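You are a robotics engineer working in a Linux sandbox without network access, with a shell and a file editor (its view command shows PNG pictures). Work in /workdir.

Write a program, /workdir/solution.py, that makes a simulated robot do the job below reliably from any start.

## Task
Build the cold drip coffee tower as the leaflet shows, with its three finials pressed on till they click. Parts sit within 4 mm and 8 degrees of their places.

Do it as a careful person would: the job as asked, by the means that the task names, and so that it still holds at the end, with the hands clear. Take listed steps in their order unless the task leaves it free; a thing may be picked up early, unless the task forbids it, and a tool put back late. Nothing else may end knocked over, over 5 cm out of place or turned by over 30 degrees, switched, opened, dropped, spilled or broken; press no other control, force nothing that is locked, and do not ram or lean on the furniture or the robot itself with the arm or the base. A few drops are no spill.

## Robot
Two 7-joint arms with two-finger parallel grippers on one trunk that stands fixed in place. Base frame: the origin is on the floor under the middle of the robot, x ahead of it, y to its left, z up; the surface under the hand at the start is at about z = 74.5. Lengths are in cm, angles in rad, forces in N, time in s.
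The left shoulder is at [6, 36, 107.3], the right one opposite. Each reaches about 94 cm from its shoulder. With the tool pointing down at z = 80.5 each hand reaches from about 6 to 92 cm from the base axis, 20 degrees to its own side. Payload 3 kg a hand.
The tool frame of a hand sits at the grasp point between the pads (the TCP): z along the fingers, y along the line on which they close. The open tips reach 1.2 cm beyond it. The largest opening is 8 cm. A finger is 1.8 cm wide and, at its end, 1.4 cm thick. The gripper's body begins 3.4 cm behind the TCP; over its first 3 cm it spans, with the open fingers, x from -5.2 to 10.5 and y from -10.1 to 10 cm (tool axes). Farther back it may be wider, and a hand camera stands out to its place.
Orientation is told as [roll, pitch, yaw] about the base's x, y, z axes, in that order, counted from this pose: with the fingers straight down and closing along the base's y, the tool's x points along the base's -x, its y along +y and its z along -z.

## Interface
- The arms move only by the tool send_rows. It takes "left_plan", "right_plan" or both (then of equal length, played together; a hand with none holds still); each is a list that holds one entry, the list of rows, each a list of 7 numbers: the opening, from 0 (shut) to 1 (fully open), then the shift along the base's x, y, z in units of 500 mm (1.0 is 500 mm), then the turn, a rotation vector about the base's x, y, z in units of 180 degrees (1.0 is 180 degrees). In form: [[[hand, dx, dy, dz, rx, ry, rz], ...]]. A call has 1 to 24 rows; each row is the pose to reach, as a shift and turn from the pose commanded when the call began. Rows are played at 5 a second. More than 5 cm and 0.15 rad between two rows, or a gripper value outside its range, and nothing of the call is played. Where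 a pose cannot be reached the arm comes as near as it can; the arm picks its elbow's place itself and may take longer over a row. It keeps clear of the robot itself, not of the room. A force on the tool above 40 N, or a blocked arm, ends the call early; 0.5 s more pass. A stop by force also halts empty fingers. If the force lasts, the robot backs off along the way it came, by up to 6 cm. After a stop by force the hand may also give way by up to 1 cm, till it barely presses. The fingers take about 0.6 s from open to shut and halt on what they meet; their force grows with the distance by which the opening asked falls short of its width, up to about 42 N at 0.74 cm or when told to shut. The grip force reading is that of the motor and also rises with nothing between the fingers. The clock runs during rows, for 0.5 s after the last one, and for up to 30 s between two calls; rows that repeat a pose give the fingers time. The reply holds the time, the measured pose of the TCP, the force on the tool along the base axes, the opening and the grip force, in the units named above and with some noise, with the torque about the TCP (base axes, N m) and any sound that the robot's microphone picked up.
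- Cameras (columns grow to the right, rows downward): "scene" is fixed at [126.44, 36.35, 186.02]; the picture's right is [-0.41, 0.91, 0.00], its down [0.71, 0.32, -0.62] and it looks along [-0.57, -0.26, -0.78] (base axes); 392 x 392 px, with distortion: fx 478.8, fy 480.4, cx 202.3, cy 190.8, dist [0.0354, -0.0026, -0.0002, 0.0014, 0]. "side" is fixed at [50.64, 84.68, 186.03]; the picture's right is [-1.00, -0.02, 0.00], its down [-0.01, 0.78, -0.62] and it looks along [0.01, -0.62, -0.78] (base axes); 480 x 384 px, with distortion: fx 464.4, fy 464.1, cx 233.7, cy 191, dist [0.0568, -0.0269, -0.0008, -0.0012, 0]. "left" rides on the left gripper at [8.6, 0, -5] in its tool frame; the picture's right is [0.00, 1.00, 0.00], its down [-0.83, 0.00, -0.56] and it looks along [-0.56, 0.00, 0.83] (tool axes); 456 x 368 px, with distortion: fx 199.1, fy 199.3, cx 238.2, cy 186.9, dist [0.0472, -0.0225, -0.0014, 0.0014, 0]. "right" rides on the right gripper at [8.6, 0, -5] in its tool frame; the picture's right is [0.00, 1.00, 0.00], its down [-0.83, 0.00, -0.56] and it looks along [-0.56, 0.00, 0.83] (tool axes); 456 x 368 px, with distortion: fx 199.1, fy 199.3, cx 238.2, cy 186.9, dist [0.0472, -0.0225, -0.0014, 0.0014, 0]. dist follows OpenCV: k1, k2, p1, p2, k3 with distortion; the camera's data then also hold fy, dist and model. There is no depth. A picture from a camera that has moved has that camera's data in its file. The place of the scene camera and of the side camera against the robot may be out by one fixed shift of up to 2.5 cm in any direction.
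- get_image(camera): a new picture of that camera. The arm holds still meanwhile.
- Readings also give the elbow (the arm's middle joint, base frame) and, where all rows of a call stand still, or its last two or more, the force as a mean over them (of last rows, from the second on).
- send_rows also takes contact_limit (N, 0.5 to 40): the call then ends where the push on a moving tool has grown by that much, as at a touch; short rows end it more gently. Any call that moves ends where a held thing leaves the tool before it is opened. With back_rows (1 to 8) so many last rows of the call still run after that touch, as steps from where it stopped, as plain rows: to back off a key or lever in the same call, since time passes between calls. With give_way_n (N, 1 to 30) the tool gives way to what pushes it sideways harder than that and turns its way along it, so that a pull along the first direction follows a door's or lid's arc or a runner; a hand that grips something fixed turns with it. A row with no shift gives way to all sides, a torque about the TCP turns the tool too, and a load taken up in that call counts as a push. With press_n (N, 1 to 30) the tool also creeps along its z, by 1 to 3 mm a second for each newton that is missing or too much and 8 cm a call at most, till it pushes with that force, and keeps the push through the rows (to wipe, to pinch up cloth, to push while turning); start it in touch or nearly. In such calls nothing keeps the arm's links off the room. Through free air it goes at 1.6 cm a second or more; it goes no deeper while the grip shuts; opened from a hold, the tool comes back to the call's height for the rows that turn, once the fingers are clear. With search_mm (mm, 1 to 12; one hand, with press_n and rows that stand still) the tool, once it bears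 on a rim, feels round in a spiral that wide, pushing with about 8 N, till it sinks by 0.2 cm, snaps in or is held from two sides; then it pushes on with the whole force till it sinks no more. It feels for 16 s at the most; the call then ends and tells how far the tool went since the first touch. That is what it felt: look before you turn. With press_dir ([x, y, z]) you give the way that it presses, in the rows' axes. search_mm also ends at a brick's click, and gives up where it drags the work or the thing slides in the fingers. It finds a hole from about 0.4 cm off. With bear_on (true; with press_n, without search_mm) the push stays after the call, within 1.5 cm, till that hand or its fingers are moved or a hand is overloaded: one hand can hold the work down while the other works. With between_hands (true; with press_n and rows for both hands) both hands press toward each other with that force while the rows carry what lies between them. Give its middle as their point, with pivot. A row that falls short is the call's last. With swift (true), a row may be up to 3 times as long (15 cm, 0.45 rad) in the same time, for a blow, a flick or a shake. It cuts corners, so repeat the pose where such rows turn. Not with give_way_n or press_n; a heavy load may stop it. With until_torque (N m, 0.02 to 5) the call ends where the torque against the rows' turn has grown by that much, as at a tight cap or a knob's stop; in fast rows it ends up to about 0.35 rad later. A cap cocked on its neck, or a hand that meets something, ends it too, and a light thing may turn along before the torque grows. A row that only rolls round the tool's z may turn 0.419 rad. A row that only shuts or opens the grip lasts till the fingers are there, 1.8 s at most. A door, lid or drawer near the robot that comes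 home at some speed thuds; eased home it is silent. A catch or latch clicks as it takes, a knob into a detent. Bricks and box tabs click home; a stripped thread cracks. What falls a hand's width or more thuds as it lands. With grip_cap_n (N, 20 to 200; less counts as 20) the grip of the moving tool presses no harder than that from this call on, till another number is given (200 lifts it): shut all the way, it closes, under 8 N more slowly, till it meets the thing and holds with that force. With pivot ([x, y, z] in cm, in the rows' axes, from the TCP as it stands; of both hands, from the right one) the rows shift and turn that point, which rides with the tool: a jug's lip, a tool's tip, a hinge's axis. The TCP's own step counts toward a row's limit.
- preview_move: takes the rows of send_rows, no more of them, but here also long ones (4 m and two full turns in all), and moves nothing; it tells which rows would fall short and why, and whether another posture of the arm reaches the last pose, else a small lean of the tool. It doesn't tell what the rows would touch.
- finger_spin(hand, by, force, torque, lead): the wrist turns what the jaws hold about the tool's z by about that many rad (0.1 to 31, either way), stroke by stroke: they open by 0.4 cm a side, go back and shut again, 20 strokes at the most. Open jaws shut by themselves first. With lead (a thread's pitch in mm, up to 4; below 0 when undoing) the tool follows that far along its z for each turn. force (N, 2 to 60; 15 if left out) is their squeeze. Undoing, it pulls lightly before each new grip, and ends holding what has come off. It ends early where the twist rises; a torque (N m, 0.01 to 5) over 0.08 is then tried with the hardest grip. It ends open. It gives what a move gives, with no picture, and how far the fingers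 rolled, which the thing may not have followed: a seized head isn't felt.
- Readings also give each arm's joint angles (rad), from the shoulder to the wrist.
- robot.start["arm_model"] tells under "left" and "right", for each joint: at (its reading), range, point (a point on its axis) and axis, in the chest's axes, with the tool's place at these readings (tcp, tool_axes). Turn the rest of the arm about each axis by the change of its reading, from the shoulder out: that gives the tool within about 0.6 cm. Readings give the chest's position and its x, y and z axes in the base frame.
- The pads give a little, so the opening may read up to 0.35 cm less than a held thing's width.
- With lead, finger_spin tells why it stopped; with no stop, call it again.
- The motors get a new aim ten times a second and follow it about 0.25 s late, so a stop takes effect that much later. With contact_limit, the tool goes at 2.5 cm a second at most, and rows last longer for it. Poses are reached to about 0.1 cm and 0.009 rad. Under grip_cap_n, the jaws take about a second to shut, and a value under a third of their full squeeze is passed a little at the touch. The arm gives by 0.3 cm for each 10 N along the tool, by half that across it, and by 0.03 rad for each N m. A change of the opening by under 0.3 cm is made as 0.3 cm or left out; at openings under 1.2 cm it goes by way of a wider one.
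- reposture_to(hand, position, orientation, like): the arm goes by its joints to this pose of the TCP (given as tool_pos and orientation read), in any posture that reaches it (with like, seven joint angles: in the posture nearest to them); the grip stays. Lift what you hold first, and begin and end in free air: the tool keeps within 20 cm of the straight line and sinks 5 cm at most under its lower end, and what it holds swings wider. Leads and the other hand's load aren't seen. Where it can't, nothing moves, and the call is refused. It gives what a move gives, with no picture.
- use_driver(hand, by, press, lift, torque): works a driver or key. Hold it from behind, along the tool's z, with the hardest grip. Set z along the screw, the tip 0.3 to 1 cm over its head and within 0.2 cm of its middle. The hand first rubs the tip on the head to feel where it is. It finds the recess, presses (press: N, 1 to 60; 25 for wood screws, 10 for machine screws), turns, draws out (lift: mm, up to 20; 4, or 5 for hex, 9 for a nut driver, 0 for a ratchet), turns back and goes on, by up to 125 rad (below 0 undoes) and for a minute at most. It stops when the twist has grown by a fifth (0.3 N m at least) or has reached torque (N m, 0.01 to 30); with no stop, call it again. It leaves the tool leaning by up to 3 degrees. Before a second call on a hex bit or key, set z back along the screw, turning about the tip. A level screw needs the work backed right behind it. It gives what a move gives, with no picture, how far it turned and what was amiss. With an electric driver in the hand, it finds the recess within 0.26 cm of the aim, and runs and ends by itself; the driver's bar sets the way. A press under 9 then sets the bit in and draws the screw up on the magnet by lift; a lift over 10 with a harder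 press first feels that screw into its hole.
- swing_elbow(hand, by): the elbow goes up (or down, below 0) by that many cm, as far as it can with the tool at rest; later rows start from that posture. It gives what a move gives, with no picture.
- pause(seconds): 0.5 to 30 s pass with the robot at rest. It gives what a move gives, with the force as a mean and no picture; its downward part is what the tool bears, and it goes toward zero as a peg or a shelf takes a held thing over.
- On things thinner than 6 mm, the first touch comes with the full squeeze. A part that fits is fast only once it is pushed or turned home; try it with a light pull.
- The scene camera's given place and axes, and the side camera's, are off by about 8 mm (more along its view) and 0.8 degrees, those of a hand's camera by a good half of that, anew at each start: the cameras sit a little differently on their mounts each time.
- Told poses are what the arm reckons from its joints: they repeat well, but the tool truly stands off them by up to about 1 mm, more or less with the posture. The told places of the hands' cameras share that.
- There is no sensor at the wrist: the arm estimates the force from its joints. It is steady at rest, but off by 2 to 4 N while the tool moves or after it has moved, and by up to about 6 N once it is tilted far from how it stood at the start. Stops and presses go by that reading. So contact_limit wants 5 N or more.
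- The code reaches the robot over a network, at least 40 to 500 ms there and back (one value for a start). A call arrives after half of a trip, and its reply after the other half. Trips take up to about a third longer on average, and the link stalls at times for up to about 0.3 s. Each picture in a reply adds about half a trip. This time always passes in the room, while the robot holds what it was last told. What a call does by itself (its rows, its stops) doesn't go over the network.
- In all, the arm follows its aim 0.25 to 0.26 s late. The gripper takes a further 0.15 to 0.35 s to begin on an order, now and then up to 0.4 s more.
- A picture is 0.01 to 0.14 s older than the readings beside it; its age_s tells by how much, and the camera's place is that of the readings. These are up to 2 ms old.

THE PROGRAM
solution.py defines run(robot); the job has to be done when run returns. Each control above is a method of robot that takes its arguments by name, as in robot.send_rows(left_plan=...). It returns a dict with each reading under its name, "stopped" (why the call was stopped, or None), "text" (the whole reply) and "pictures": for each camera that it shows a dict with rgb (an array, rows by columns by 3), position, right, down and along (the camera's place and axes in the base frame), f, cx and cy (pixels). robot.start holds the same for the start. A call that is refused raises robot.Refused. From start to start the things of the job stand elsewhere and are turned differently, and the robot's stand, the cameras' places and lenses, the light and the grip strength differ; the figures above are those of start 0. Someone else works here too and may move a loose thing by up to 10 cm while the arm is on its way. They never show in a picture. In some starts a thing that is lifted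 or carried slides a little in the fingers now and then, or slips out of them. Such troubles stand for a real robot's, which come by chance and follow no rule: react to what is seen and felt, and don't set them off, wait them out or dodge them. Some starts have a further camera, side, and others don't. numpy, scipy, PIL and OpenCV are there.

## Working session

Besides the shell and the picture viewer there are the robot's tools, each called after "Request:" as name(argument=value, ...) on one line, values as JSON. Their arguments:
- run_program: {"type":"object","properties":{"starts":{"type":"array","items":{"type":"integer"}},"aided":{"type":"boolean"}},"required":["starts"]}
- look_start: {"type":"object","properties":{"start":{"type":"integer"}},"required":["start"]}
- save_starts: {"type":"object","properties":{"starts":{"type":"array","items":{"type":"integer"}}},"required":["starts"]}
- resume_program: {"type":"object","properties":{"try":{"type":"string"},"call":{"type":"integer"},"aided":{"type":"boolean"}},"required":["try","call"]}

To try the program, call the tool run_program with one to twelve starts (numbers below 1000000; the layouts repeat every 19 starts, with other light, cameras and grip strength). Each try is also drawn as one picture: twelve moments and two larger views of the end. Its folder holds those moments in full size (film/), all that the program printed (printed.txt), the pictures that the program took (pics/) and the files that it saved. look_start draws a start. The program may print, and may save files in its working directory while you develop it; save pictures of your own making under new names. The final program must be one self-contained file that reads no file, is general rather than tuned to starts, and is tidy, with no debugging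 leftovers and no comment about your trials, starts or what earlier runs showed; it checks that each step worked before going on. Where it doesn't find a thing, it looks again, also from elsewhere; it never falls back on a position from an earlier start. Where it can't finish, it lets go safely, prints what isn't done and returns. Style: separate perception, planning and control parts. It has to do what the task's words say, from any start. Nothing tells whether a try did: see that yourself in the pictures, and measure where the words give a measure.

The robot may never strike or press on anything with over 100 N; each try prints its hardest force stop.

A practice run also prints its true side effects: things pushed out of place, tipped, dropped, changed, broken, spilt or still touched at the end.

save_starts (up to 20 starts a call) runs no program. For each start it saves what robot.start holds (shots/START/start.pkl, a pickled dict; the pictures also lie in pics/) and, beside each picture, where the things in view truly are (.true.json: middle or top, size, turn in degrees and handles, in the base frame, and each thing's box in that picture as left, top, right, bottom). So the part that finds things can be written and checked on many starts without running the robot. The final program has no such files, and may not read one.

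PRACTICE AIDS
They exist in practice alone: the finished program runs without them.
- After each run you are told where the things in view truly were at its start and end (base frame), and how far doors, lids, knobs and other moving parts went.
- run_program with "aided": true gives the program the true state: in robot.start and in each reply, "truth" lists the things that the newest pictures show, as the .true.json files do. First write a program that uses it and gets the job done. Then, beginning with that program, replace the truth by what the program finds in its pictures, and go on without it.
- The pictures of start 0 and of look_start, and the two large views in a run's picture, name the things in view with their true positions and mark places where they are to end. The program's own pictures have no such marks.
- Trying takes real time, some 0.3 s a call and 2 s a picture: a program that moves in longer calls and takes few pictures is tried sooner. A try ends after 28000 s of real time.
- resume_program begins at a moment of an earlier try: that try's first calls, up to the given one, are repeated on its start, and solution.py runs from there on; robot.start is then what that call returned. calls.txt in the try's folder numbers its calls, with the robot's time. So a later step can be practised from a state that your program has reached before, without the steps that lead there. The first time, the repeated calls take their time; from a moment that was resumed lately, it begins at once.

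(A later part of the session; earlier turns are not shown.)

```bash
cd /workdir && cat src/l_build.py
```

```text
NOMINAL_TABLE = 74.5
TOUCH = 6.0  # the push at which a feeling move ends
STRIDE, CARRYING_STRIDE = 4.0, 1.5  # in each row; a part that is dropped at speed would fly or roll far
STRAY = 10.0  # how far someone else may move a thing
SURVEY_HEIGHT = 33.5
SURVEY_POSES = [(58, 10, 0, 10), (36, 10, 0, 5), (36, 42, 0, 5), (58, 45, 0, 10), (62, 55, -80, 0), (70, 32, -150, 0),
                (45, 50, -70, 10), (45, 8, 60, 5), (66, 12, 50, 15)]  # x, y, yaw and pitch of the left hand


class Builder:
    """Takes the leaflet's steps one by one, and keeps track of where everything is."""

    def __init__(self, robot):
        self.troubles = (Mishap, robot.Refused, ValueError, cv2.error)  # the last two where pictures allow no fit
        self.arms = [Arm(robot, "left"), Arm(robot, "right")]
        self.bench, self.tower, self.active = Bench(NOMINAL_TABLE), None, None
        self.missing = []  # parts that have gone, where they were last
        self.reachable = {}  # parts that the tower won't keep the hands from, and where they were then
        self.errand = None  # the part for whose sake others are being taken away
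        self.vain_searches = 0
        self.failures = 0  # in a row
        self.tried = []  # the moves that were begun meanwhile

    # ---- Getting about ---------------------------------------------------------------

    def travel(self, arm, end, then=None):
        """Goes to a pose by a clear path, such that the arm can go on straight to another."""
        arm.raise_elbow()
        if arm.load and not is_pinched(arm.load, arm.gap):
            self.look_at_load(arm)
        hand, stride = hand_spheres(arm.gap, arm.load), CARRYING_STRIDE if arm.load else STRIDE
        paths = (path for ways in ways_out(arm.pose, end) for path in routes(
            arm.chain, arm.joints, arm.pose, end, ways, hand, self.bench.obstacles(), self.bench.height, stride, then))
        for path in itertools.islice(paths, 4):
            if arm.can_follow(path if then is None else np.r_[path, [then]]):
                arm.trail.append(np.r_[[arm.pose], path])
                stopped = arm.play(path)
                if stopped or not arm.is_at(end, 1.5):
                    raise Mishap(f"the {arm.side} arm was held up: {stopped}")
                return True
        return False

    def rise(self, arm, height):
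        """Takes the whole hand above a height, straight up or drawn back first."""
        hand = hand_spheres(arm.gap, arm.load)
        lack = -hand_gaps(arm.pose[None], hand, [], height)[0, 0]
        return lack < 0.5 or any(self.travel(arm, shifted(drawn_back(arm.pose, back), lack * UP)) for back in (0, 4, 9))

    @contextlib.contextmanager
    def wary_of(self, arm, *hazes):
        """Lifts the hand above spaces in which something may be, and keeps the hands out of them meanwhile."""
        hand = hand_spheres(arm.gap, arm.load)
        gaps = hand_gaps(arm.pose[None], hand, hazes, self.bench.height)[0, 1:]
        if gaps.min() < 0:
            self.rise(arm, max(space.pose[2, 3] for space, gap in zip(hazes, gaps) if gap < 0) + 1)
        self.bench.hazes = list(hazes)
        try:
            yield
        finally:
            self.bench.hazes = []

    def retrace(self, arm):
        """Goes back along the last path, if that is still clear."""
        path = arm.trail.pop() if arm.trail else None
        if path is None or not arm.is_at(path[-1], 1.0):
            return False
        gaps = hand_gaps(path, hand_spheres(arm.gap, arm.load), self.bench.obstacles(), self.bench.height)
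        return bool((gaps >= np.minimum(gaps[-1], 0.3)).all()) and not arm.play(path[::-1])

    def backtracking(self, arm):
        """Yields where the arm is, and then at each earlier place to which it goes back."""
        for _ in range(4):
            yield
            if not self.retrace(arm):
                return

    def park(self, arm):
        """Takes an arm to its side of the robot, high over the table."""
        pose = make_pose([33, 57 * arm.sign, self.bench.height + 37.5], TOOL_DOWN)
        if not any(arm.is_at(pose) or self.travel(arm, pose) for _ in self.backtracking(arm)):
            if not self.rise(arm, self.bench.height + 44):
                raise Mishap(f"the {arm.side} arm finds no way back")
            arm.reposture(shifted(pose, 10 * UP))
            arm.go(pose)
        if arm.is_contorted(0.6):
            arm.reposture(pose)

    def use(self, arm):
        """Only one arm works at a time; the other waits at its side."""
        if self.active is not arm:
            self.park(self.arms[arm is self.arms[0]])
            self.active = arm
        return arm

    def arm_for(self, point):
        return self.use(self.active if self.active and abs(point[1]) < 8 else self.arms[int(point[1] < 0)])

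    # ---- Looking ---------------------------------------------------------------------

    def look_at(self, arm, targets, count, choices=(), earlier=(), others=True):
        """Pictures of some points from several sides. The choices are the tool's axes to prefer."""
        hand, views = hand_spheres(arm.gap, arm.load), []
        yaws = np.array([0, 1.2, -1.2, 2.2, -2.2]) + RANDOM.uniform(-0.4, 0.4) * bool(self.failures)
        choices = [*choices, *[tool_axes(yaw) for yaw in yaws if not arm.load]]

        def plan(axes):
            eyes = [view.eye for view in [*earlier, *views]]
            return viewpoints(arm.chain, axes, targets, hand, arm.load, self.bench, count - len(views), eyes)

        worths = [plan(axes)[1] * (1.4 if k == 0 else 1) for k, axes in enumerate(choices)] if others else [0]
        for k in np.argsort(worths)[::-1]:
            views += [arm.look() for tool in plan(choices[k])[0][::-1] if self.travel(arm, tool)]
            if len(views) == count:
                break
        return views

    def look_at_load(self, arm):
        """Takes a picture, and corrects how the load sits in the hand."""
        view = arm.look()
        arm.load = fit_load(arm.load, arm.load_views, self.bench.things())
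        return view

    def look_round(self, arm, centre):
        """Pictures of the table round a place."""
        around = lattice(*[np.linspace(-13, 13, 5)] * 2, [0]).reshape(-1, 3)
        choices = [arm.pose[:3, :3]] if arm.load else []
        return self.look_at(arm, np.r_[centre[:2], self.bench.height + 3] + around, 4, choices)

    def sweep(self, arm, shift=0 * UP):
        """Pictures of the arm's half of the table from above."""
        views = []
        for x, y, yaw, pitch in SURVEY_POSES:
            pose = make_pose([x, y * arm.sign, self.bench.height + SURVEY_HEIGHT] + shift,
                             tool_axes(np.radians(yaw) * arm.sign, np.radians(pitch)))
            poses = shifted(pose, np.outer([0, 6, 12], UP))
            clear = hand_gaps(poses, hand_spheres(arm.WIDEST), self.bench.obstacles(), self.bench.height).min(1) > 2.5
            if clear.any() and self.travel(self.use(arm), poses[clear][0]):
                arm.set_gap(arm.WIDEST)
                views.append(arm.look())
        return views

    def survey(self):
        """Finds how the cameras sit, and what is on the table."""
        for arm in self.arms:
            arm.go(shifted(arm.pose, max(0, NOMINAL_TABLE + SURVEY_HEIGHT - arm.pose[2, 3]) * UP))
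        views, heights = [], []
        for arm in self.arms:
            own = self.sweep(arm)
            arm.mount, height = calibrate(own, NOMINAL_TABLE)
            views += own
            heights.append(height)
        self.bench = survey_bench(views, float(np.median([NOMINAL_TABLE, *heights])))

    def known(self, kind):
        return [part for part in self.bench.parts if part.kind is kind]

    def loose(self, kind=None):
        fixed = self.tower.parts() if self.tower else []
        return [part for part in self.bench.parts if kind in (None, part.kind) and part not in fixed]

    def lacking(self):
        """How many parts of each kind are not known to be anywhere."""
        counts = {kind: count - len(self.known(kind)) for kind, count in CONTENTS.items()}
        return {kind: count for kind, count in counts.items() if count > 0}

    def lose(self, part):
        if part in self.bench.parts:
            self.bench.parts.remove(part)
        self.missing.append(part)

    def note_gone(self, views, *but):
        """Takes note of the loose parts that these views no longer show."""
        gone = [part for part in self.loose() if part not in but and is_gone(part, views, self.bench)]
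        for part in gone:
            self.lose(part)
        return gone

    def search_near(self, part):
        """Looks round the place where a part was last."""
        views = self.look_round(self.arm_for(part.centre), part.centre)
        self.note_gone(views)
        low, high = part.centre[:2] - part.reach - 18, part.centre[:2] + part.reach + 18
        self.bench.parts += find_parts(self.lacking(), views, self.bench, self.bench.things(), low, high)

    def search_table(self):
        """Looks over the whole table for the parts that are lacking, from other places than before."""
        shift = np.r_[RANDOM.uniform(-5, 5, 2), 0]
        views = [view for arm in self.arms for view in self.sweep(arm, shift)]
        self.note_gone(views)
        low, high = self.bench.outline.min(0), self.bench.outline.max(0)
        self.bench.parts += find_parts(self.lacking(), views, self.bench, self.bench.things(), low, high)
        if self.tower and self.lacking():
            self.search_tower(views)
        self.missing = []

    def search_tower(self, views):
        """Looks for parts that have fallen onto the tower."""
        middle, height = self.tower.foot.part.centre, self.tower.top() + 10 - self.bench.height
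        arm = self.arm_for(middle)
        views = views + self.look_at(arm, np.concatenate([part.skin() for part in self.tower.parts()]), 3)
        self.bench.parts += find_parts(self.lacking(), views, self.bench, self.bench.things(),
                                       middle[:2] - 13, middle[:2] + 13, height, keen=True)

    def catch_up(self):
        """Looks for the parts that have gone, before a hand comes near the table again."""
        while self.missing:
            with self.wary_of(self.active, *[haze(part.centre, 18, self.bench.height + 15) for part in self.missing]):
                part = self.missing[0]
                self.search_near(part)
                self.missing = [other for other in self.missing[1:] if other.kind in self.lacking()]
                if part.kind in self.lacking():
                    self.search_table()

    def inspect(self, arm, part, choices=()):
        """Takes close pictures of a part, and corrects its pose."""
        with self.wary_of(arm, haze(part.centre, part.kind.radius + STRAY, part.skin(200)[:, 2].max() - 1)):
            plain = part.kind in (SHORT_POST, LONG_POST, DECK) and part.axis[2] > 0.99
            views = self.look_at(arm, part.skin(), 2 if plain else 3, choices)
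        if len(views) < 2:
            raise Mishap(f"the {arm.side} hand gets no view of the {part.kind.name}")
        if self.tower and part in self.tower.parts():
            self.follow_tower(arm, [], views)
            return views
        found = find_again(part, views, self.bench)
        if found is None:
            self.lose(part)
            raise Mishap(f"the {part.kind.name} is not where it was")
        part.pose, part.score = found.pose, found.score
        if self.note_gone(views, part):
            raise Mishap(f"the {self.missing[0].kind.name} has been moved")
        return views

    def confirm(self, part, views):
        """Checks that the newest view shows the part where the others did, and refines its pose."""
        things = self.bench.things(part)
        motion, share = fit_parts([part], views[-1:], things, spring([0.3, 0.3, 0.02], 0.01))
        drift = np.linalg.norm(to_world(motion, part.centre[None])[0] - part.centre)
        if drift > 0.4 or share < 0.25 or is_gone(part, views[-1:], self.bench):
            raise Mishap(f"the {part.kind.name} has shifted")
        motion, _ = fit_parts([part], views, things, spring(0.2, 0.05), FINE)
        part.pose = levelled(Part(part.kind, motion @ part.pose), views, things).pose

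    def follow_tower(self, arm, guides, views):
        """Corrects the tower's place from the views. If they don't show it there, finds it anew and says so."""
        if fit_tower(self.tower, guides, views, self.bench):
            return True
        foot = self.tower.foot.part
        with self.wary_of(arm, haze(foot.centre, BASE.radius + STRAY, self.tower.top())):
            views = self.look_round(arm, foot.centre)
        if not (views and find_tower(self.tower, views, self.bench)):
            raise Mishap("the tower is not where it was")
        return False

    # ---- Picking and placing ---------------------------------------------------------

    def planner(self, part, seats, later=None, change=0.3, bench=None):
        """The change is the cost of taking the other arm."""
        chains, costs = zip(*[(arm.chain, 0 if arm is self.active else change) for arm in self.arms])
        return Planner(part, seats, self.tower, bench or self.bench, chains, costs, self.tried, later)

    def approach(self, arm, part, move, views):
        """Brings the open hand in front of a part, and adds a picture from there to the views.
        Tells whether the part is turned as the move supposes."""
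        retreat = retreat_of(part.kind, inverse(part.pose) @ move.take)
        arm.set_gap(min(open_gap(move.width), arm.opening * arm.WIDEST))
        if not any(self.travel(arm, drawn_back(move.take, retreat), move.take) for _ in self.backtracking(arm)):
            raise Mishap(f"the {arm.side} arm finds no way to the {part.kind.name}")
        arm.set_gap(open_gap(move.width))
        views.append(arm.look())
        before = Part(part.kind, part.pose)
        self.confirm(part, views)
        if part.kind is not FINIAL:
            move.take = part.pose @ inverse(before.pose) @ move.take
            return True
        part.pose = (find_again(part, views, self.bench) or part).pose
        move.take = shifted(move.take, part.centre - before.centre)
        return move.as_ball or angle_between(part.axis, before.axis) < 0.35

    def pick(self, arm, part, move, views):
        """Takes the part that is in front of the open hand, and lifts it."""
        kind, front = part.kind, drawn_back(move.take, retreat_of(part.kind, inverse(part.pose) @ move.take))
        try:
            if not arm.is_at(front, 0.15):
                arm.go(front)
            arm.go(move.take, 0.45, contact_limit=TOUCH + 1)
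            if not arm.is_at(move.take, 0.3):
                raise Mishap(f"the fingers met something at the {kind.name}")
            views.append(arm.look())
            self.confirm(part, views)
            arm.shut_on(move.width)
            if abs(arm.gap - move.width + 0.1) > 0.45 + 0.3 * move.as_ball:
< truncated lines 292-312 >
...} arm finds no way to carry the {arm.load.kind.name}")

    def poise(self, arm, goal, above):
        """Brings the load to just above its goal. Gives a picture from there."""
        if arm.go(shifted(aligned(arm.load, goal, arm.pose), above * UP), 0.5, contact_limit=2 * TOUCH):
            arm.go(shifted(arm.pose, 2 * UP), 1.0)
            raise Mishap(f"the {arm.load.kind.name} met something on its way down")
        return self.look_at_load(arm)

    def lower(self, arm, goal, above):
        """Lets the poised load down on its goal till it bears. Gives how far above the goal it has stopped."""
        target = aligned(arm.load, goal, arm.pose)
        if not arm.is_at(shifted(target, above * UP), 0.03):
            arm.go(shifted(target, above * UP))
        return self.sink(arm, target)

    def sink(self, arm, target):
        """Goes down slowly to just below a pose, or till it touches. Gives how far above the pose it has stopped."""
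        arm.go(shifted(arm.pose, (target[2, 3] - 0.6 - arm.pose[2, 3]) * UP), 0.22, contact_limit=TOUCH)
        return arm.pose[2, 3] - target[2, 3]

    def insert(self, arm, seat):
        """Sets the load into its seat, and feels for the way in if it bears on a rim."""
        for _ in range(3):
            views = self.carry(arm, self.tower.goal(seat), seat.entry + 2.5, guide_points(self.tower, seat))
            if not self.follow_tower(arm, seat.supports, views):
                continue
            views.append(self.poise(arm, self.tower.goal(seat), seat.entry + 0.7))
            if not self.follow_tower(arm, seat.supports, views):
                continue
            left = self.lower(arm, self.tower.goal(seat), seat.entry + 0.7)
            for _ in range(2):
                if left > 0.3:
                    target = shifted(arm.pose, -left * UP)
                    arm.stand(5, press_n=9, search_mm=4, press_dir=[0, 0, -1])
                    arm.go(shifted(arm.pose, 0.3 * UP))
                    left = self.sink(arm, target)
            if abs(left) <= np.clip(0.4 * seat.entry, 0.35, 0.7):
                return
            arm.go(shifted(arm.pose, (seat.entry + 2.5 - left) * UP), 1.0)
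        raise Mishap(f"the {seat.kind.name} does not go in")

    def release(self, arm):
        """Opens the hand and draws it back. Gives the part where it was let go."""
        part, retreat = arm.held(), retreat_of(arm.load.kind, inverse(arm.load.pose))
        arm.load = None
        arm.set_gap(open_gap(max(arm.gap, arm.width)))
        self.bench.parts.append(part)
        arm.go(drawn_back(arm.pose, retreat), 1.0)
        return part

    def check_seat(self, arm, part, seat):
        """Makes sure from pictures that a part that was let go sits in its seat."""
        views = [arm.look()]
        views += self.look_at(arm, part.skin(), 1, [arm.pose[:3, :3]], views)
        goal, things = self.tower.goal(seat), self.bench.things(part)
        start = Part(part.kind, shifted(part.pose, (goal[2, 3] - part.pose[2, 3]) * UP))
        motion, share = fit_parts([start], views, things, spring([0.2, 0.2, 0.1], 0.03))
        part.pose, part.score = motion @ start.pose, share
        if share < 0.25 or not self.tower.admit(part, seat):
            raise Mishap(f"the {part.kind.name} does not sit in its place")

    def put_by(self, arm, goal):
        """Sets the load down on the table."""
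        self.carry(arm, goal, LIFT)
        self.poise(arm, goal, 1.2)
        self.lower(arm, goal, 1.2)
        return self.release(arm)

    def put_down(self, arm):
        """Gets rid of the load safely, in another way each time that this has failed."""
        goals = self.planner(arm.held(), []).refuges(arm.chain, arm.source.pose)
        goals = (goal for goal in goals if placements(arm, goal, self.bench))
        goals = list(itertools.islice(goals, max(1, self.failures - 1)))
        if not goals:
            raise Mishap(f"no place was found to put down the {arm.load.kind.name}")
        self.put_by(arm, goals[-1])

    def put_back(self, arm):
        """Lets the load down again if it is still over the place where it was taken. Tells whether it did."""
        away = arm.held().centre - arm.source.centre
        if np.linalg.norm(away[:2]) > 1 or away[2] > 2 * LIFT or angle_between(arm.held().axis, arm.source.axis) > 0.3:
            return False
        self.sink(arm, shifted(arm.pose, -max(away[2], 0) * UP))
        self.release(arm)
        return True

    def shift(self, part, seats, later=None):
        """Makes one move with a part: into a seat, or by. With what will stand there later, only by."""
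        rough = self.planner(part, seats, later).direct()
        if np.isfinite(rough.cost):
            arm, choices = self.use(self.arms[rough.arm]), [swing(rough.take[:3, 2], -UP) @ rough.take[:3, :3]]
        else:
            arm, choices = self.arm_for(part.centre), []
        views, change = self.inspect(arm, part, choices), 0.3
        if any(self.tower.admit(part, seat) for seat in seats):
            return
        for _ in range(4):
            planner = self.planner(part, seats, later, change)
            move = planner.aside() if later else planner.best()
            if not np.isfinite(move.cost):
                raise Mishap(f"no grip was found for the {part.kind.name}")
            if self.arms[move.arm] is not arm:
                arm, change = self.use(self.arms[move.arm]), 10.0
                views = self.inspect(arm, part)
                continue
            self.tried.append(move)
            if self.approach(arm, part, move, views):
                break
            self.tried.pop()
        else:
            raise Mishap(f"it is not plain how the {part.kind.name} lies")
        self.pick(arm, part, move, views)
        if move.seat:
            snaps = arm.snaps
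            self.insert(arm, move.seat)
            move.seat.pressed = part.kind is FINIAL and arm.snaps > snaps
            self.check_seat(arm, self.release(arm), move.seat)
        else:
            self.put_by(arm, move.goal)

    def blocker_of(self, part):
        """The part to put by first, where other parts are what keeps the hands from this one."""
        def within_reach(without):
            return self.planner(part, [], bench=self.bench.without(without)).within_reach()

        def gap(other):
            return other.distance(part.skin()).min()

        if within_reach([]):
            return None
        near = sorted((other for other in self.loose() if other is not part and gap(other) < 12), key=gap)
        top = self.tower.last_in()[:5]
        if top and not within_reach(near):
            return top[0] if within_reach(near + top) else None
        movable = (other for other in near if np.isfinite(self.planner(other, []).aside().cost))
        return next(movable, None) if within_reach(near) else None

    def fetch(self, part, seats):
        """Moves a part, or first what is in the way."""
        blocker = self.blocker_of(part) if self.failures or part is self.errand else None
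        if blocker:
            self.errand = part
        self.shift(*((blocker, []) if blocker else (part, seats)))

    def hover(self, top, gap, yaws):
        """Brings a hand with the fingers down to just above a point, at one of these yaws. Gives the arm."""
        tools = make_pose(top, turn(np.outer(yaws, UP)) @ TOOL_DOWN)
        for arm in sorted(self.arms, key=lambda arm: arm is not self.active):
            self.use(arm).set_gap(gap)
            costs = posture_costs(arm.chain, tools, self.bench.obstacles(), self.bench.height)
            costs += 0.2 * np.abs(twist_between(arm.pose, tools))
            if any(self.travel(arm, shifted(tool, 2.5 * UP), tool) for tool in tools[np.argsort(costs)[:4]]):
                return arm
        raise Mishap("the arms find no way to a finial")

    def straighten(self, seat):
        """Pinches a finial from two sides in turn, which sets it upright on its pin."""
        self.follow_tower(self.active, seat.supports, self.look_at(self.active, seat.part.skin(), 2))
        height, width = FINIAL.grips[0]
        middle = self.tower.goal(seat)[:3, 3] + (height + 0.15) * UP
        for yaw in (0, np.pi / 2):
            arm = self.hover(middle, open_gap(width), [yaw, yaw + np.pi])
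            if not arm.go(make_pose(middle, arm.pose[:3, :3]), 0.45, contact_limit=TOUCH + 1):
                arm.set_gap(0)
                arm.set_gap(open_gap(width))
            arm.go(shifted(arm.pose, 4.5 * UP), 1.0)

    def press(self, seat):
        """Presses a finial home with the shut fingertips."""
        if self.failures:
            self.straighten(seat)
        top = self.tower.goal(seat)[:3, 3] + (FINIAL.height + 1.2) * UP
        arm = self.hover(top, 0, np.arange(12) * np.pi / 6)
        snaps = arm.snaps
        arm.look()
        if -0.3 < self.sink(arm, make_pose(top)) < 0.18 + 0.1 * self.failures:
            arm.stand(10, press_n=30)
            for _ in range(6):
                if arm.snaps == snaps and arm.go(shifted(arm.pose, -0.15 * UP), 0.05):
                    break
        arm.go(shifted(arm.pose, 4.5 * UP), 1.0)
        seat.pressed = arm.snaps > snaps
        if not seat.pressed:
            raise Mishap("a finial has not clicked")

    # ---- The job ---------------------------------------------------------------------

    def recover(self):
        """After a mishap, brings the hands into a state from which a step can begin anew."""
        for arm in [arm for arm in self.arms if arm.load]:
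            part, load, arm.load = arm.held(), arm.load, None
            arm.stand(4)
            if arm.gap < arm.EMPTY:
                arm.set_gap(min(arm.width, 2.0))
                self.lose(part)
                continue
            arm.load = load
            self.look_at_load(arm)
            if self.put_back(arm):
                continue
            if self.failures > 1:
                self.park(arm)
            self.put_down(arm)

    def persist(self, done, action, tries):
        """Repeats an action till its aim is reached."""
        for _ in range(tries):
            if done():
                break
            try:
                self.recover()
                self.catch_up()
                if self.failures > 1 or self.active.is_contorted():
                    self.park(self.active)
                action()
                self.failures, self.tried = 0, []
            except self.troubles as mishap:
                print(f"Trying again: {mishap}")
                self.failures += 1
        return done()

    def find_base(self):
        if not self.known(BASE):
            return self.search_table()
        base = self.known(BASE)[0]
        self.inspect(self.arm_for(base.centre), base)
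        self.tower = Tower(base)

    def crowding(self):
        """The loose parts near the base of which it isn't known whether they can be reached in their turn."""
        return [part for part in self.loose() if self.tower.distance(part.centre) < 22
                and np.linalg.norm(part.centre - self.reachable.get(part, np.inf)) > 1]

    def make_room(self):
        """Moves a part away from the base if the tower would later keep the hands from it."""
        for part in self.crowding()[:1]:
            steps = [step for step in self.tower.steps if not self.finished(step)]
            before = list(itertools.takewhile(lambda step: step[0].kind is not part.kind, steps))
            coming = [Part(seat.kind, self.tower.goal(seat)) for seat in itertools.chain(*before)]
            if coming and len(before) < len(steps):
                if part.kind is FINIAL:
                    self.inspect(self.arm_for(part.centre), part)
                used = [other for step in before for other in self.loose(step[0].kind)]
                later, seats = self.bench.obstacles(part, *used) + coming, steps[len(before)]
                planner = self.planner(part, seats, later)
                if planner.onward_cost(part.pose) > planner.FAIR_COST + 2 and np.isfinite(planner.aside().cost):
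                    self.shift(part, seats, later)
            self.reachable[part] = part.centre

    def advance(self):
        """Does the next thing towards finishing the first step that isn't."""
        step = next(step for step in self.tower.steps if not self.finished(step))
        kind, free = step[0].kind, [seat for seat in step if not seat.part]
        unpressed = [seat for seat in step if seat.part and kind is FINIAL and not seat.pressed]
        here = self.active.pose[:3, 3]
        parts = sorted(self.loose(kind), key=lambda part: (round(part.axis[2]), np.linalg.norm(part.centre - here)))
        strays = [part for part in self.loose()
                  if part is self.errand or self.tower.distance(part.centre) < BASE.radius]
        if strays and self.failures < 4:
            self.fetch(strays[0], free if strays[0].kind is kind else [])
        elif unpressed:
            self.press(unpressed[0])
        elif parts:
            self.fetch(parts[self.failures // 2 % len(parts)], free)
        elif self.vain_searches < 3:
            self.search_table()
            self.vain_searches += not self.loose(kind)
        else:
            raise Impasse(f"no {kind.name} is to be found")

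    @staticmethod
    def finished(seats):
        return all(seat.part and (seat.pressed or seat.kind is not FINIAL) for seat in seats)

    def build(self):
        """Takes the leaflet's steps in their order."""
        self.survey()
        self.persist(lambda: not self.lacking(), self.search_table, 1)
        if not self.persist(lambda: self.tower, self.find_base, 5):
            raise Impasse("the base is not to be found")
        seats = []
        for step in self.tower.steps:
            seats += step
            self.persist(lambda: not self.crowding(), self.make_room, len(self.crowding()) + 4)
            if not self.persist(lambda: self.finished(seats), self.advance, 14 + 4 * len(step)):
                raise Impasse(f"the tries for the {step[0].kind.name} are used up")

    def leave(self):
        """Puts down what is still held, takes the hands away and tells what isn't done."""
        self.missing = []
        self.persist(lambda: not any(arm.load for arm in self.arms), lambda: None, 3)
        for arm in sorted(self.arms, key=lambda arm: arm is not self.active):
            try:
                self.park(arm)
            except self.troubles as mishap:
                print(f"The {arm.side} arm stays where it is: {mishap}")
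        undone = [step[0].kind.name for step in self.tower.steps if not self.finished(step)] if self.tower else ["all"]
        print(f"Not done: {', '.join(undone)}." if undone else "The tower is built.")


def run(robot):
    builder = Builder(robot)
    try:
        builder.build()
    except (Impasse, *builder.troubles) as mishap:
        print(f"Giving up: {mishap}")
    builder.leave()
```

```bash
cd /workdir && sed -n 285,318p src/l_build.py; cat src/b_kit.py
```

```text
            arm.go(move.take, 0.45, contact_limit=TOUCH + 1)
            if not arm.is_at(move.take, 0.3):
                raise Mishap(f"the fingers met something at the {kind.name}")
            views.append(arm.look())
            self.confirm(part, views)
            arm.shut_on(move.width)
            if abs(arm.gap - move.width + 0.1) > 0.45 + 0.3 * move.as_ball:
                raise Mishap(f"the fingers closed to {arm.gap} cm on the {kind.name}")
        except Mishap:
            arm.set_gap(open_gap(move.width))
            arm.go(front, 1.5)
            raise
        arm.width, arm.source = move.width, part
        arm.load = squared_up(Part(kind, inverse(views[-1].tool) @ (upright(part) if move.as_ball else part).pose))
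        self.bench.parts.remove(part)
        arm.go(shifted(arm.pose, max(lift_of(kind), self.tower.take_out(part)) * UP), 1.0)
        if kind is FINIAL:
            arm.go(drawn_back(arm.pose, LIFT), 1.0)

    def carry(self, arm, goal, above, targets=None):
        """Brings the load over its goal, with pictures of the targets on the way. Gives the pictures."""
        views, tools = [], placements(arm, goal, self.bench)[:8]
        for tool in (tool for _ in self.backtracking(arm) for tool in tools):
            if targets is not None and len(views) < 2:
                views += self.look_at(arm, targets, 2, [tool[:3, :3]], views, others=False)
            if self.travel(arm, shifted(tool, above * UP), tool):
                return views + [self.look_at_load(arm)]
        raise Mishap(f"the {arm.side} arm finds no way to carry the {arm.load.kind.name}")

    def poise(self, arm, goal, above):
        """Brings the load to just above its goal. Gives a picture from there."""
        if arm.go(shifted(aligned(arm.load, goal, arm.pose), above * UP), 0.5, contact_limit=2 * TOUCH):
            arm.go(shifted(arm.pose, 2 * UP), 1.0)
            raise Mishap(f"the {arm.load.kind.name} met something on its way down")
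# ======================================================================================
# The kit
# ======================================================================================

TABLE, MAT, BOARD, DARK, LIGHT, BRASS, GLASS, WHITE, SHADE = range(9)
LOOKS_LIKE = {BOARD: [BOARD, DARK], DARK: [DARK, BOARD], LIGHT: [LIGHT, DARK], BRASS: [BRASS, LIGHT, DARK, WHITE],
              GLASS: [GLASS, WHITE], WHITE: [WHITE, GLASS], SHADE: [DARK]}
PIN_CIRCLE = 6.2
PIN_PLACES = PIN_CIRCLE * heading(np.radians([0.0, 120.0, 240.0]))


class Solid:
    """A solid of revolution from its outline: rows of radius, height and the colour up to the next row."""

    STEP, MARGIN = 0.05, 4.0

    def __init__(self, outline, offset=(0, 0, 0)):
        self.corners = np.array(outline, float)[:, :2]
        self.colours = np.array(outline)[:, 2].astype(int)
        self.offset = np.array(offset, float)
        self.sides = np.roll(self.corners, -1, 0) - self.corners
        self.normals = unit(self.sides[:, ::-1] * [1, -1])
        self.real = (self.corners[:, 0] > 0) | (self.sides[:, 0] > 0)
        self.low = np.array([0, self.corners[:, 1].min() - self.MARGIN])
        self.high = self.corners.max(0) + self.MARGIN
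        grid = lattice(*[np.arange(a, b + self.STEP, self.STEP) for a, b in zip(self.low, self.high)])
        distance, inside = np.full(grid.shape[:2], np.inf), np.zeros(grid.shape[:2], bool)
        for start, side in zip(self.corners[self.real], self.sides[self.real]):
            along = np.clip((grid - start) @ side / (side @ side), 0, 1)
            distance = np.minimum(distance, np.linalg.norm(grid - start - along[..., None] * side, axis=-1))
            if side[1]:
                share = (grid[..., 1] + 1e-4 - start[1]) / side[1]
                inside ^= (share >= 0) & (share < 1) & (grid[..., 0] < start[0] + share * side[0])
        self.field = np.where(inside, -distance, distance).astype(np.float32)

    def distance(self, points):
        """Signed distance to the surface."""
        local = points - self.offset.astype(points.dtype)
        row = np.hypot(local[..., 0], local[..., 1]) / self.STEP
        column = (local[..., 2] - float(self.low[1])) / self.STEP
        rows, columns = self.field.shape
        near_row, near_column = np.minimum(row, rows - 1), np.clip(column, 0, columns - 1)
        beyond = self.STEP * np.hypot(row - near_row, column - near_column)
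        return self.field[(near_row + 0.5).astype(int), (near_column + 0.5).astype(int)] + beyond

    def surface(self, spacing):
        """Points spread over the surface, with their normals, colours and areas."""
        points, normals, colours, areas = [], [], [], []
        for k in np.flatnonzero(self.real):
            count = max(1, round(np.linalg.norm(self.sides[k]) / spacing))
            for j in range(count):
                radius, height = self.corners[k] + self.sides[k] * (j + 0.5) / count
                around = max(3, round(2 * np.pi * radius / spacing))
                out = heading((np.arange(around) + 0.5 * j) * 2 * np.pi / around)
                points.append(self.offset + radius * out + height * UP)
                normals.append(self.normals[k, 0] * out + self.normals[k, 1] * UP)
                colours.append(np.full(around, self.colours[k]))
                areas.append(np.full(around, 2 * np.pi * radius * np.linalg.norm(self.sides[k]) / count / around))
        return [np.concatenate(values) for values in (points, normals, colours, areas)]


@dataclass(eq=False)
class Kind:
    """What all parts of one sort have in common."""
    name: str
    solids: list
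    rings: tuple = ()  # further circles that show as edges: radius, height, x, y
    grips: tuple = ()  # where the jaws may close across the axis: height and width
    makeshifts: tuple = ()  # the same, but only good for putting the part by
    rests: tuple = ((0, 0),)  # tilts in degrees at which it may be let go on the table, and at which it then settles
    keyed: bool = False  # whether its turn about its own axis matters

    def __post_init__(self):
        self.radius = self.solids[0].corners[:, 0].max()
        self.height = max(solid.corners[:, 1].max() for solid in self.solids)
        self.middle = UP * self.height / 2
        self.reach = float(np.hypot(self.radius, self.height / 2))
        spacing = np.clip(self.radius / 4, 0.45, 1.3)
        surfaces = [solid.surface(spacing) for solid in self.solids]
        self.skin, self.normals, self.colours, _ = map(np.concatenate, zip(*surfaces))
        labels = np.concatenate([surface[2] + 10 * k for k, surface in enumerate(surfaces)])
        self.patches = [labels == label for label in np.unique(labels)]  # one for each colour of each solid
        self.colour = int(np.bincount(self.colours)[:SHADE].argmax())

    def rest_height(self, axes):
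        """How high the middle is when the part lies on a flat top with its axis along these directions."""
        radius, height = (self.solids[0].corners - [0, self.height / 2]).T
        rise = axes[..., 2:]
        return (radius * np.sqrt(np.maximum(1 - rise ** 2, 0)) - height * rise).max(-1)

    def distance(self, points):
        return np.min([solid.distance(points) for solid in self.solids], 0)


def post_kind(name, body, length, colour):
    outline = [(0, 0, BRASS), (0.98, 0, BRASS), (0.98, 1.65, colour), (0.98, body, colour), (0.48, body, BRASS),
               (0.48, length - 0.2, BRASS), (0.32, length, BRASS), (0, length, BRASS)]
    return Kind(name, [Solid(outline)], grips=((body - 0.6, 2.0), (body - 1.6, 2.0), (body / 2, 2.0)),
                makeshifts=((0.6, 2.0), (body / 4, 2.0), (body * 0.7, 2.0)), rests=((0, 0), (90, 90)))


def vessel_kind(name, nozzle, shoulder, radius, length):
    """A glass with a nozzle and a neck below its shoulder, and a brass band round its mouth."""
    outline = [*nozzle, (1.65, shoulder - 1.1, GLASS), (1.65, shoulder, GLASS), (radius - 0.2, shoulder, GLASS),
               (radius, shoulder + 0.22, GLASS), (radius, length - 0.3, BRASS), (radius, length, BRASS),
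               (radius - 0.23, length, BRASS), (radius - 0.23, length - 0.3, GLASS), (0, length - 0.3, GLASS)]
    return Kind(name, [Solid(outline)], grips=((length - 1.6, 2 * radius), (length - 2.8, 2 * radius)),
                makeshifts=((shoulder + 1.0, 2 * radius), (shoulder + 2.4, 2 * radius)), rests=((90, 90), (70, 90)))


BASE = Kind("base", [
    Solid([(0, 0, SHADE), (8.8, 0, BOARD), (8.8, 1.85, BOARD), (8.45, 2.2, BOARD), (0, 2.2, BOARD)]),
    Solid([(3.22, 2.2, BRASS), (3.67, 2.2, BRASS), (3.67, 2.7, BRASS), (3.22, 2.7, BRASS)]),
    *[Solid([(0, 2.2, BRASS), (0.48, 2.2, BRASS), (0.48, 3.5, BRASS), (0.32, 3.7, BRASS), (0, 3.7, BRASS)], place)
      for place in PIN_PLACES],
], keyed=True)
DECK = Kind("deck", [Solid([(2.02, 0, BOARD), (7.67, 0, BOARD), (7.67, 0.65, BOARD), (7.55, 0.8, BOARD),
                            (2.02, 0.8, BOARD)])], rings=tuple((0.53, 0.8, x, y) for x, y, _ in PIN_PLACES), keyed=True)
SHORT_POST = post_kind("short post", 10.5, 12.7, DARK)
LONG_POST = post_kind("long post", 12.2, 13.9, LIGHT)
CARAFE = Kind("carafe", [Solid([
    (0, 0, GLASS), (2.8, 0, GLASS), (3.0, 0.2, GLASS), (3.0, 4.92, GLASS), (2.34, 6.45, BOARD), (2.34, 7.11, BOARD),
    (2.16, 7.11, GLASS), (2.32, 7.6, GLASS), (2.08, 7.6, GLASS), (1.93, 7.25, BOARD), (1.93, 6.6, GLASS),
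    (0, 6.6, GLASS)])], grips=((4.6, 6.0), (3.6, 6.0)), makeshifts=((0.9, 6.0), (2.2, 6.0)),
    rests=((0, 0), (90, 90), (15, 0), (70, 90)))
GROUNDS_GLASS = vessel_kind("grounds glass", [(0, 0, WHITE), (0.35, 0, WHITE), (0.35, 0.7, WHITE), (1.4, 1.3, GLASS)],
                            2.6, 2.8, 8.9)
FLASK = vessel_kind("flask", [(0, 0, BRASS), (0.2, 0, BRASS), (0.2, 0.8, BRASS), (0.57, 1.0, BRASS),
                              (0.57, 2.35, BRASS), (1.3, 2.7, GLASS)], 4.0, 3.0, 11.9)
STONE = Kind("filter stone", [Solid([
    (0, 0, WHITE), (2.15, 0, WHITE), (2.35, 0.33, WHITE), (2.27, 0.5, WHITE), (0.2, 0.5, GLASS), (0.2, 6.1, GLASS),
    (0.7, 6.1, GLASS), (0.7, 7.0, GLASS), (0.5, 7.2, GLASS), (0, 7.2, GLASS)])],
    grips=((7.25, 1.4), (6.7, 1.4)), makeshifts=((0.3, 4.7),), rests=((0, 0), (20, 0), (104, 104), (80, 104)))
LID = Kind("lid", [Solid([
    (0, 0, BOARD), (2.4, 0, BOARD), (2.7, 0.3, BOARD), (2.7, 0.8, BOARD), (3.08, 0.8, BOARD), (3.08, 1.18, BOARD),
    (2.9, 1.38, BOARD), (0.88, 1.38, BOARD), (0.88, 2.66, BOARD), (0.6, 3.0, BOARD), (0, 3.0, BOARD)])],
    grips=((2.75, 1.76),), makeshifts=((1.0, 6.16),), rests=((0, 0), (22, 0), (45, 0), (62, 0), (145, 145)))
FINIAL = Kind("finial", [Solid([
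    (0, 0, DARK), (0.52, 0, BRASS), (0.98, 0, BRASS), (0.98, 1.27, BRASS), (0.85, 1.55, BRASS), (0.67, 1.79, BRASS),
    (0.33, 2.01, BRASS), (0, 2.1, BRASS)])],
    grips=((1.4, 2.0), (1.15, 2.0)), rests=((0, 0), (90, 90), (17, 0), (107, 90), (159, 90)))
HOLDER = Kind("holder", [Solid([(1.9, 0, LIGHT), (2.7, 0, LIGHT), (2.7, 3.5, LIGHT), (1.9, 3.5, SHADE)])])
PEG = Kind("peg", [Solid([(0, 0, LIGHT), (0.45, 0, LIGHT), (0.45, 1.2, LIGHT), (0, 1.2, LIGHT)])])
CONTENTS = {BASE: 1, DECK: 2, SHORT_POST: 3, LONG_POST: 3, CARAFE: 1, GROUNDS_GLASS: 1, FLASK: 1, STONE: 1, LID: 1,
            FINIAL: 3}


@dataclass(eq=False)
class Part:
    kind: Kind
    pose: np.ndarray
    score: float = 0.0  # how well the pictures bore this pose out, 0 to 1

    @property
    def axis(self):
        return self.pose[:3, 2]

    @property
    def centre(self):
        return self.pose[:3, 3] + self.axis * self.kind.height / 2

    @property
    def reach(self):
        return self.kind.reach

    def skin(self, count=40):
        """About so many points on the surface."""
        return to_world(self.pose, self.kind.skin[::1 + len(self.kind.skin) // count])

    def distance(self, points):
        return self.kind.distance(to_local(self.pose.astype(points.dtype), points))

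    def patches(self, keen):
        """Groups of points on the surface, each with its own material or all that may show within it."""
        skin = to_world(self.pose, self.kind.skin + 0.2 * self.kind.normals)
        groups = [(skin[chosen], self.kind.colours[chosen][0]) for chosen in self.kind.patches]
        return [(points, [own] if keen else LOOKS_LIKE[own]) for points, own in groups if own < SHADE or not keen]


class Prism:
    """A convex section in the local x-z plane, drawn out along y to both sides."""

    def __init__(self, pose, section, half_width):
        self.pose, self.half_width = pose, half_width
        self.section = np.array(section, np.float32)
        self.normals = unit((np.roll(self.section, -1, 0) - self.section)[:, ::-1] * [1, -1]).astype(np.float32)
        middle = (self.section.min(0) + self.section.max(0)) / 2
        self.centre = to_world(pose, np.array([[middle[0], 0, middle[1]]]))[0]
        self.reach = np.hypot(np.linalg.norm(self.section - middle, axis=1).max(), half_width)

    def distance(self, points):
        local = to_local(self.pose.astype(points.dtype), points)
        faces = (local[..., ::2] @ self.normals.T - (self.section * self.normals).sum(1)).max(-1)
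        return np.maximum(faces, np.abs(local[..., 1]) - self.half_width)

    def corners(self):
        return to_world(self.pose, np.array([(x, y * self.half_width, z) for x, z in self.section for y in (-1, 1)]))

    def patches(self, _):
        return [(self.corners(), list(range(BOARD, SHADE)))]


def haze(centre, reach, top):
    """The space up to some height, and to some reach round a place."""
    section = [(-reach, -30), (reach, -30), (reach, 0), (-reach, 0)]
    return Prism(make_pose([centre[0], centre[1], top]), section, reach)


MAT_HEIGHT = 1.0
BATTEN_SECTION, BATTEN_PLACES = [(-4.1, 0), (4.1, 0), (4.1, 1.2), (-4.1, 1.2)], (-3.5 * EY, 3.5 * EY)
LEAFLET_SECTION = [(-0.3, 0), (19.3, 0), (19.3, 1), (16.5, 27.2), (14.7, 27.2), (-0.3, 1)]
LEAFLET_HALF_WIDTH = 21.0


@dataclass
class Bench:
    """What is known of the table and of all that stands on it."""
    height: float
    outline: np.ndarray = None
    bare: np.ndarray = None  # places where the table or a mat was seen to be empty
    mats: list = field(default_factory=list)
    stands: list = field(default_factory=list)  # the pegs and battens on which posts and decks come
    hazes: list = field(default_factory=list)  # spaces anywhere within which a part may be
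    fixtures: list = field(default_factory=list)
    parts: list = field(default_factory=list)

    def without(self, parts):
        return replace(self, parts=[part for part in self.parts if part not in parts])

    def things(self, *without):
        return [thing for thing in self.fixtures + self.parts if not any(thing is other for other in without)]

    def obstacles(self, *without):
        return self.mats + self.stands + self.hazes + self.things(*without)

    def floor(self, points):
        """The height of the table or the mat under these points."""
        level = points * [1, 1, 0] + UP * (self.height + MAT_HEIGHT / 2)
        on_mats = sum((mat.distance(level) < 0 for mat in self.mats), np.zeros(level.shape[:-1]))
        return self.height + MAT_HEIGHT * (on_mats > 0)

    def perch(self, point):
        """The height of the base or the highest deck that lies under a point; 0 if none does."""
        boards = [part for part in self.parts if part.kind.keyed
                  and np.linalg.norm((point - part.centre)[:2]) < part.kind.radius]
        tops = [part.pose[2, 3] + part.kind.solids[0].corners[:, 1].max() for part in boards]
        return max([top for top in tops if top < point[2]], default=0)

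    def inset(self, points):
        """How far within the table's edge these points lie."""
        inward = unit((np.roll(self.outline, -1, 0) - self.outline)[:, ::-1] * [-1, 1])
        return (points[..., :2] @ inward.T - (self.outline * inward).sum(1)).min(-1)


@dataclass(eq=False)
class Seat:
    """A place in the tower."""
    kind: Kind
    place: np.ndarray  # of the part's origin, in the frame of the base
    entry: float = 0.0  # how far the part goes down from where it may first touch
    supports: tuple = ()  # the seats of the parts that guide it
    part: Part = None
    pressed: bool = False


class Tower:
    """The seats in the steps of the leaflet, and the parts that sit in them."""

    def __init__(self, base):
        self.foot = Seat(BASE, 0 * UP, part=base)
        carafe = Seat(CARAFE, 2.2 * UP, 0.5, (self.foot,))
        short_posts = [Seat(SHORT_POST, place + 2.2 * UP, 1.5, (self.foot,)) for place in PIN_PLACES]
        lower_deck = Seat(DECK, 12.7 * UP, 2.2, short_posts)
        glass = Seat(GROUNDS_GLASS, 10.9 * UP, 2.6, (lower_deck,))
        stone = Seat(STONE, 13.9 * UP, 5.9, (glass,))
        long_posts = [Seat(LONG_POST, post.place + 11.3 * UP, 1.4, (post,)) for post in short_posts]
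        upper_deck = Seat(DECK, 25.7 * UP, 1.7, long_posts)
        finials = [Seat(FINIAL, post.place + 13.15 * UP, 0.75, (post,)) for post in long_posts]
        flask = Seat(FLASK, 22.5 * UP, 4.0, (upper_deck,))
        lid = Seat(LID, 33.5 * UP, 0.8, (flask,))
        self.steps = [[carafe], short_posts, [lower_deck], [glass], [stone], long_posts, [upper_deck], finials,
                      [flask], [lid]]
        self.seats = [self.foot, *itertools.chain(*self.steps)]

    def parts(self):
        return [seat.part for seat in self.seats if seat.part]

    def ideal(self, seat):
        return self.foot.part.pose @ make_pose(seat.place)

    def goal(self, seat):
        """Where a part belongs, given how the parts that guide it sit."""
        guides = [other for other in seat.supports if other.part]
        offsets = [other.part.pose[:3, 3] - self.ideal(other)[:3, 3] for other in guides] or [0 * UP]
        return shifted(self.ideal(seat), np.mean(offsets, 0) * [1, 1, 0])

    def top(self):
        return max(part.pose[2, 3] + part.kind.height for part in self.parts())

    def admit(self, part, seat):
        """Enters a part in a seat if it sits there, and tells whether it does."""
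        ideal = Part(seat.kind, self.goal(seat))
        if np.linalg.norm(part.centre - ideal.centre) > 0.4 or angle_between(part.axis, UP) > 0.12:
            return False
        part.pose, seat.part = shifted(ideal.pose, (part.centre - ideal.centre) * [1, 1, 0]), part
        return True

    def take_out(self, part):
        """Frees the part's seat, if it has one. Gives how far it has to rise to come free."""
        for seat in self.seats:
            if seat.part is part:
                seat.part = None
                return seat.entry + 1.8
        return 0

    def last_in(self):
        """The parts that can be taken out again, in the order for that."""
        filled = [seat for seat in self.seats[:0:-1] if seat.part]
        return [seat.part for seat in itertools.takewhile(lambda seat: not seat.pressed, filled)]

    def distance(self, points):
        """How far these points lie from the tower's axis."""
        return np.linalg.norm((points - self.foot.part.centre)[..., :2], axis=-1)
```

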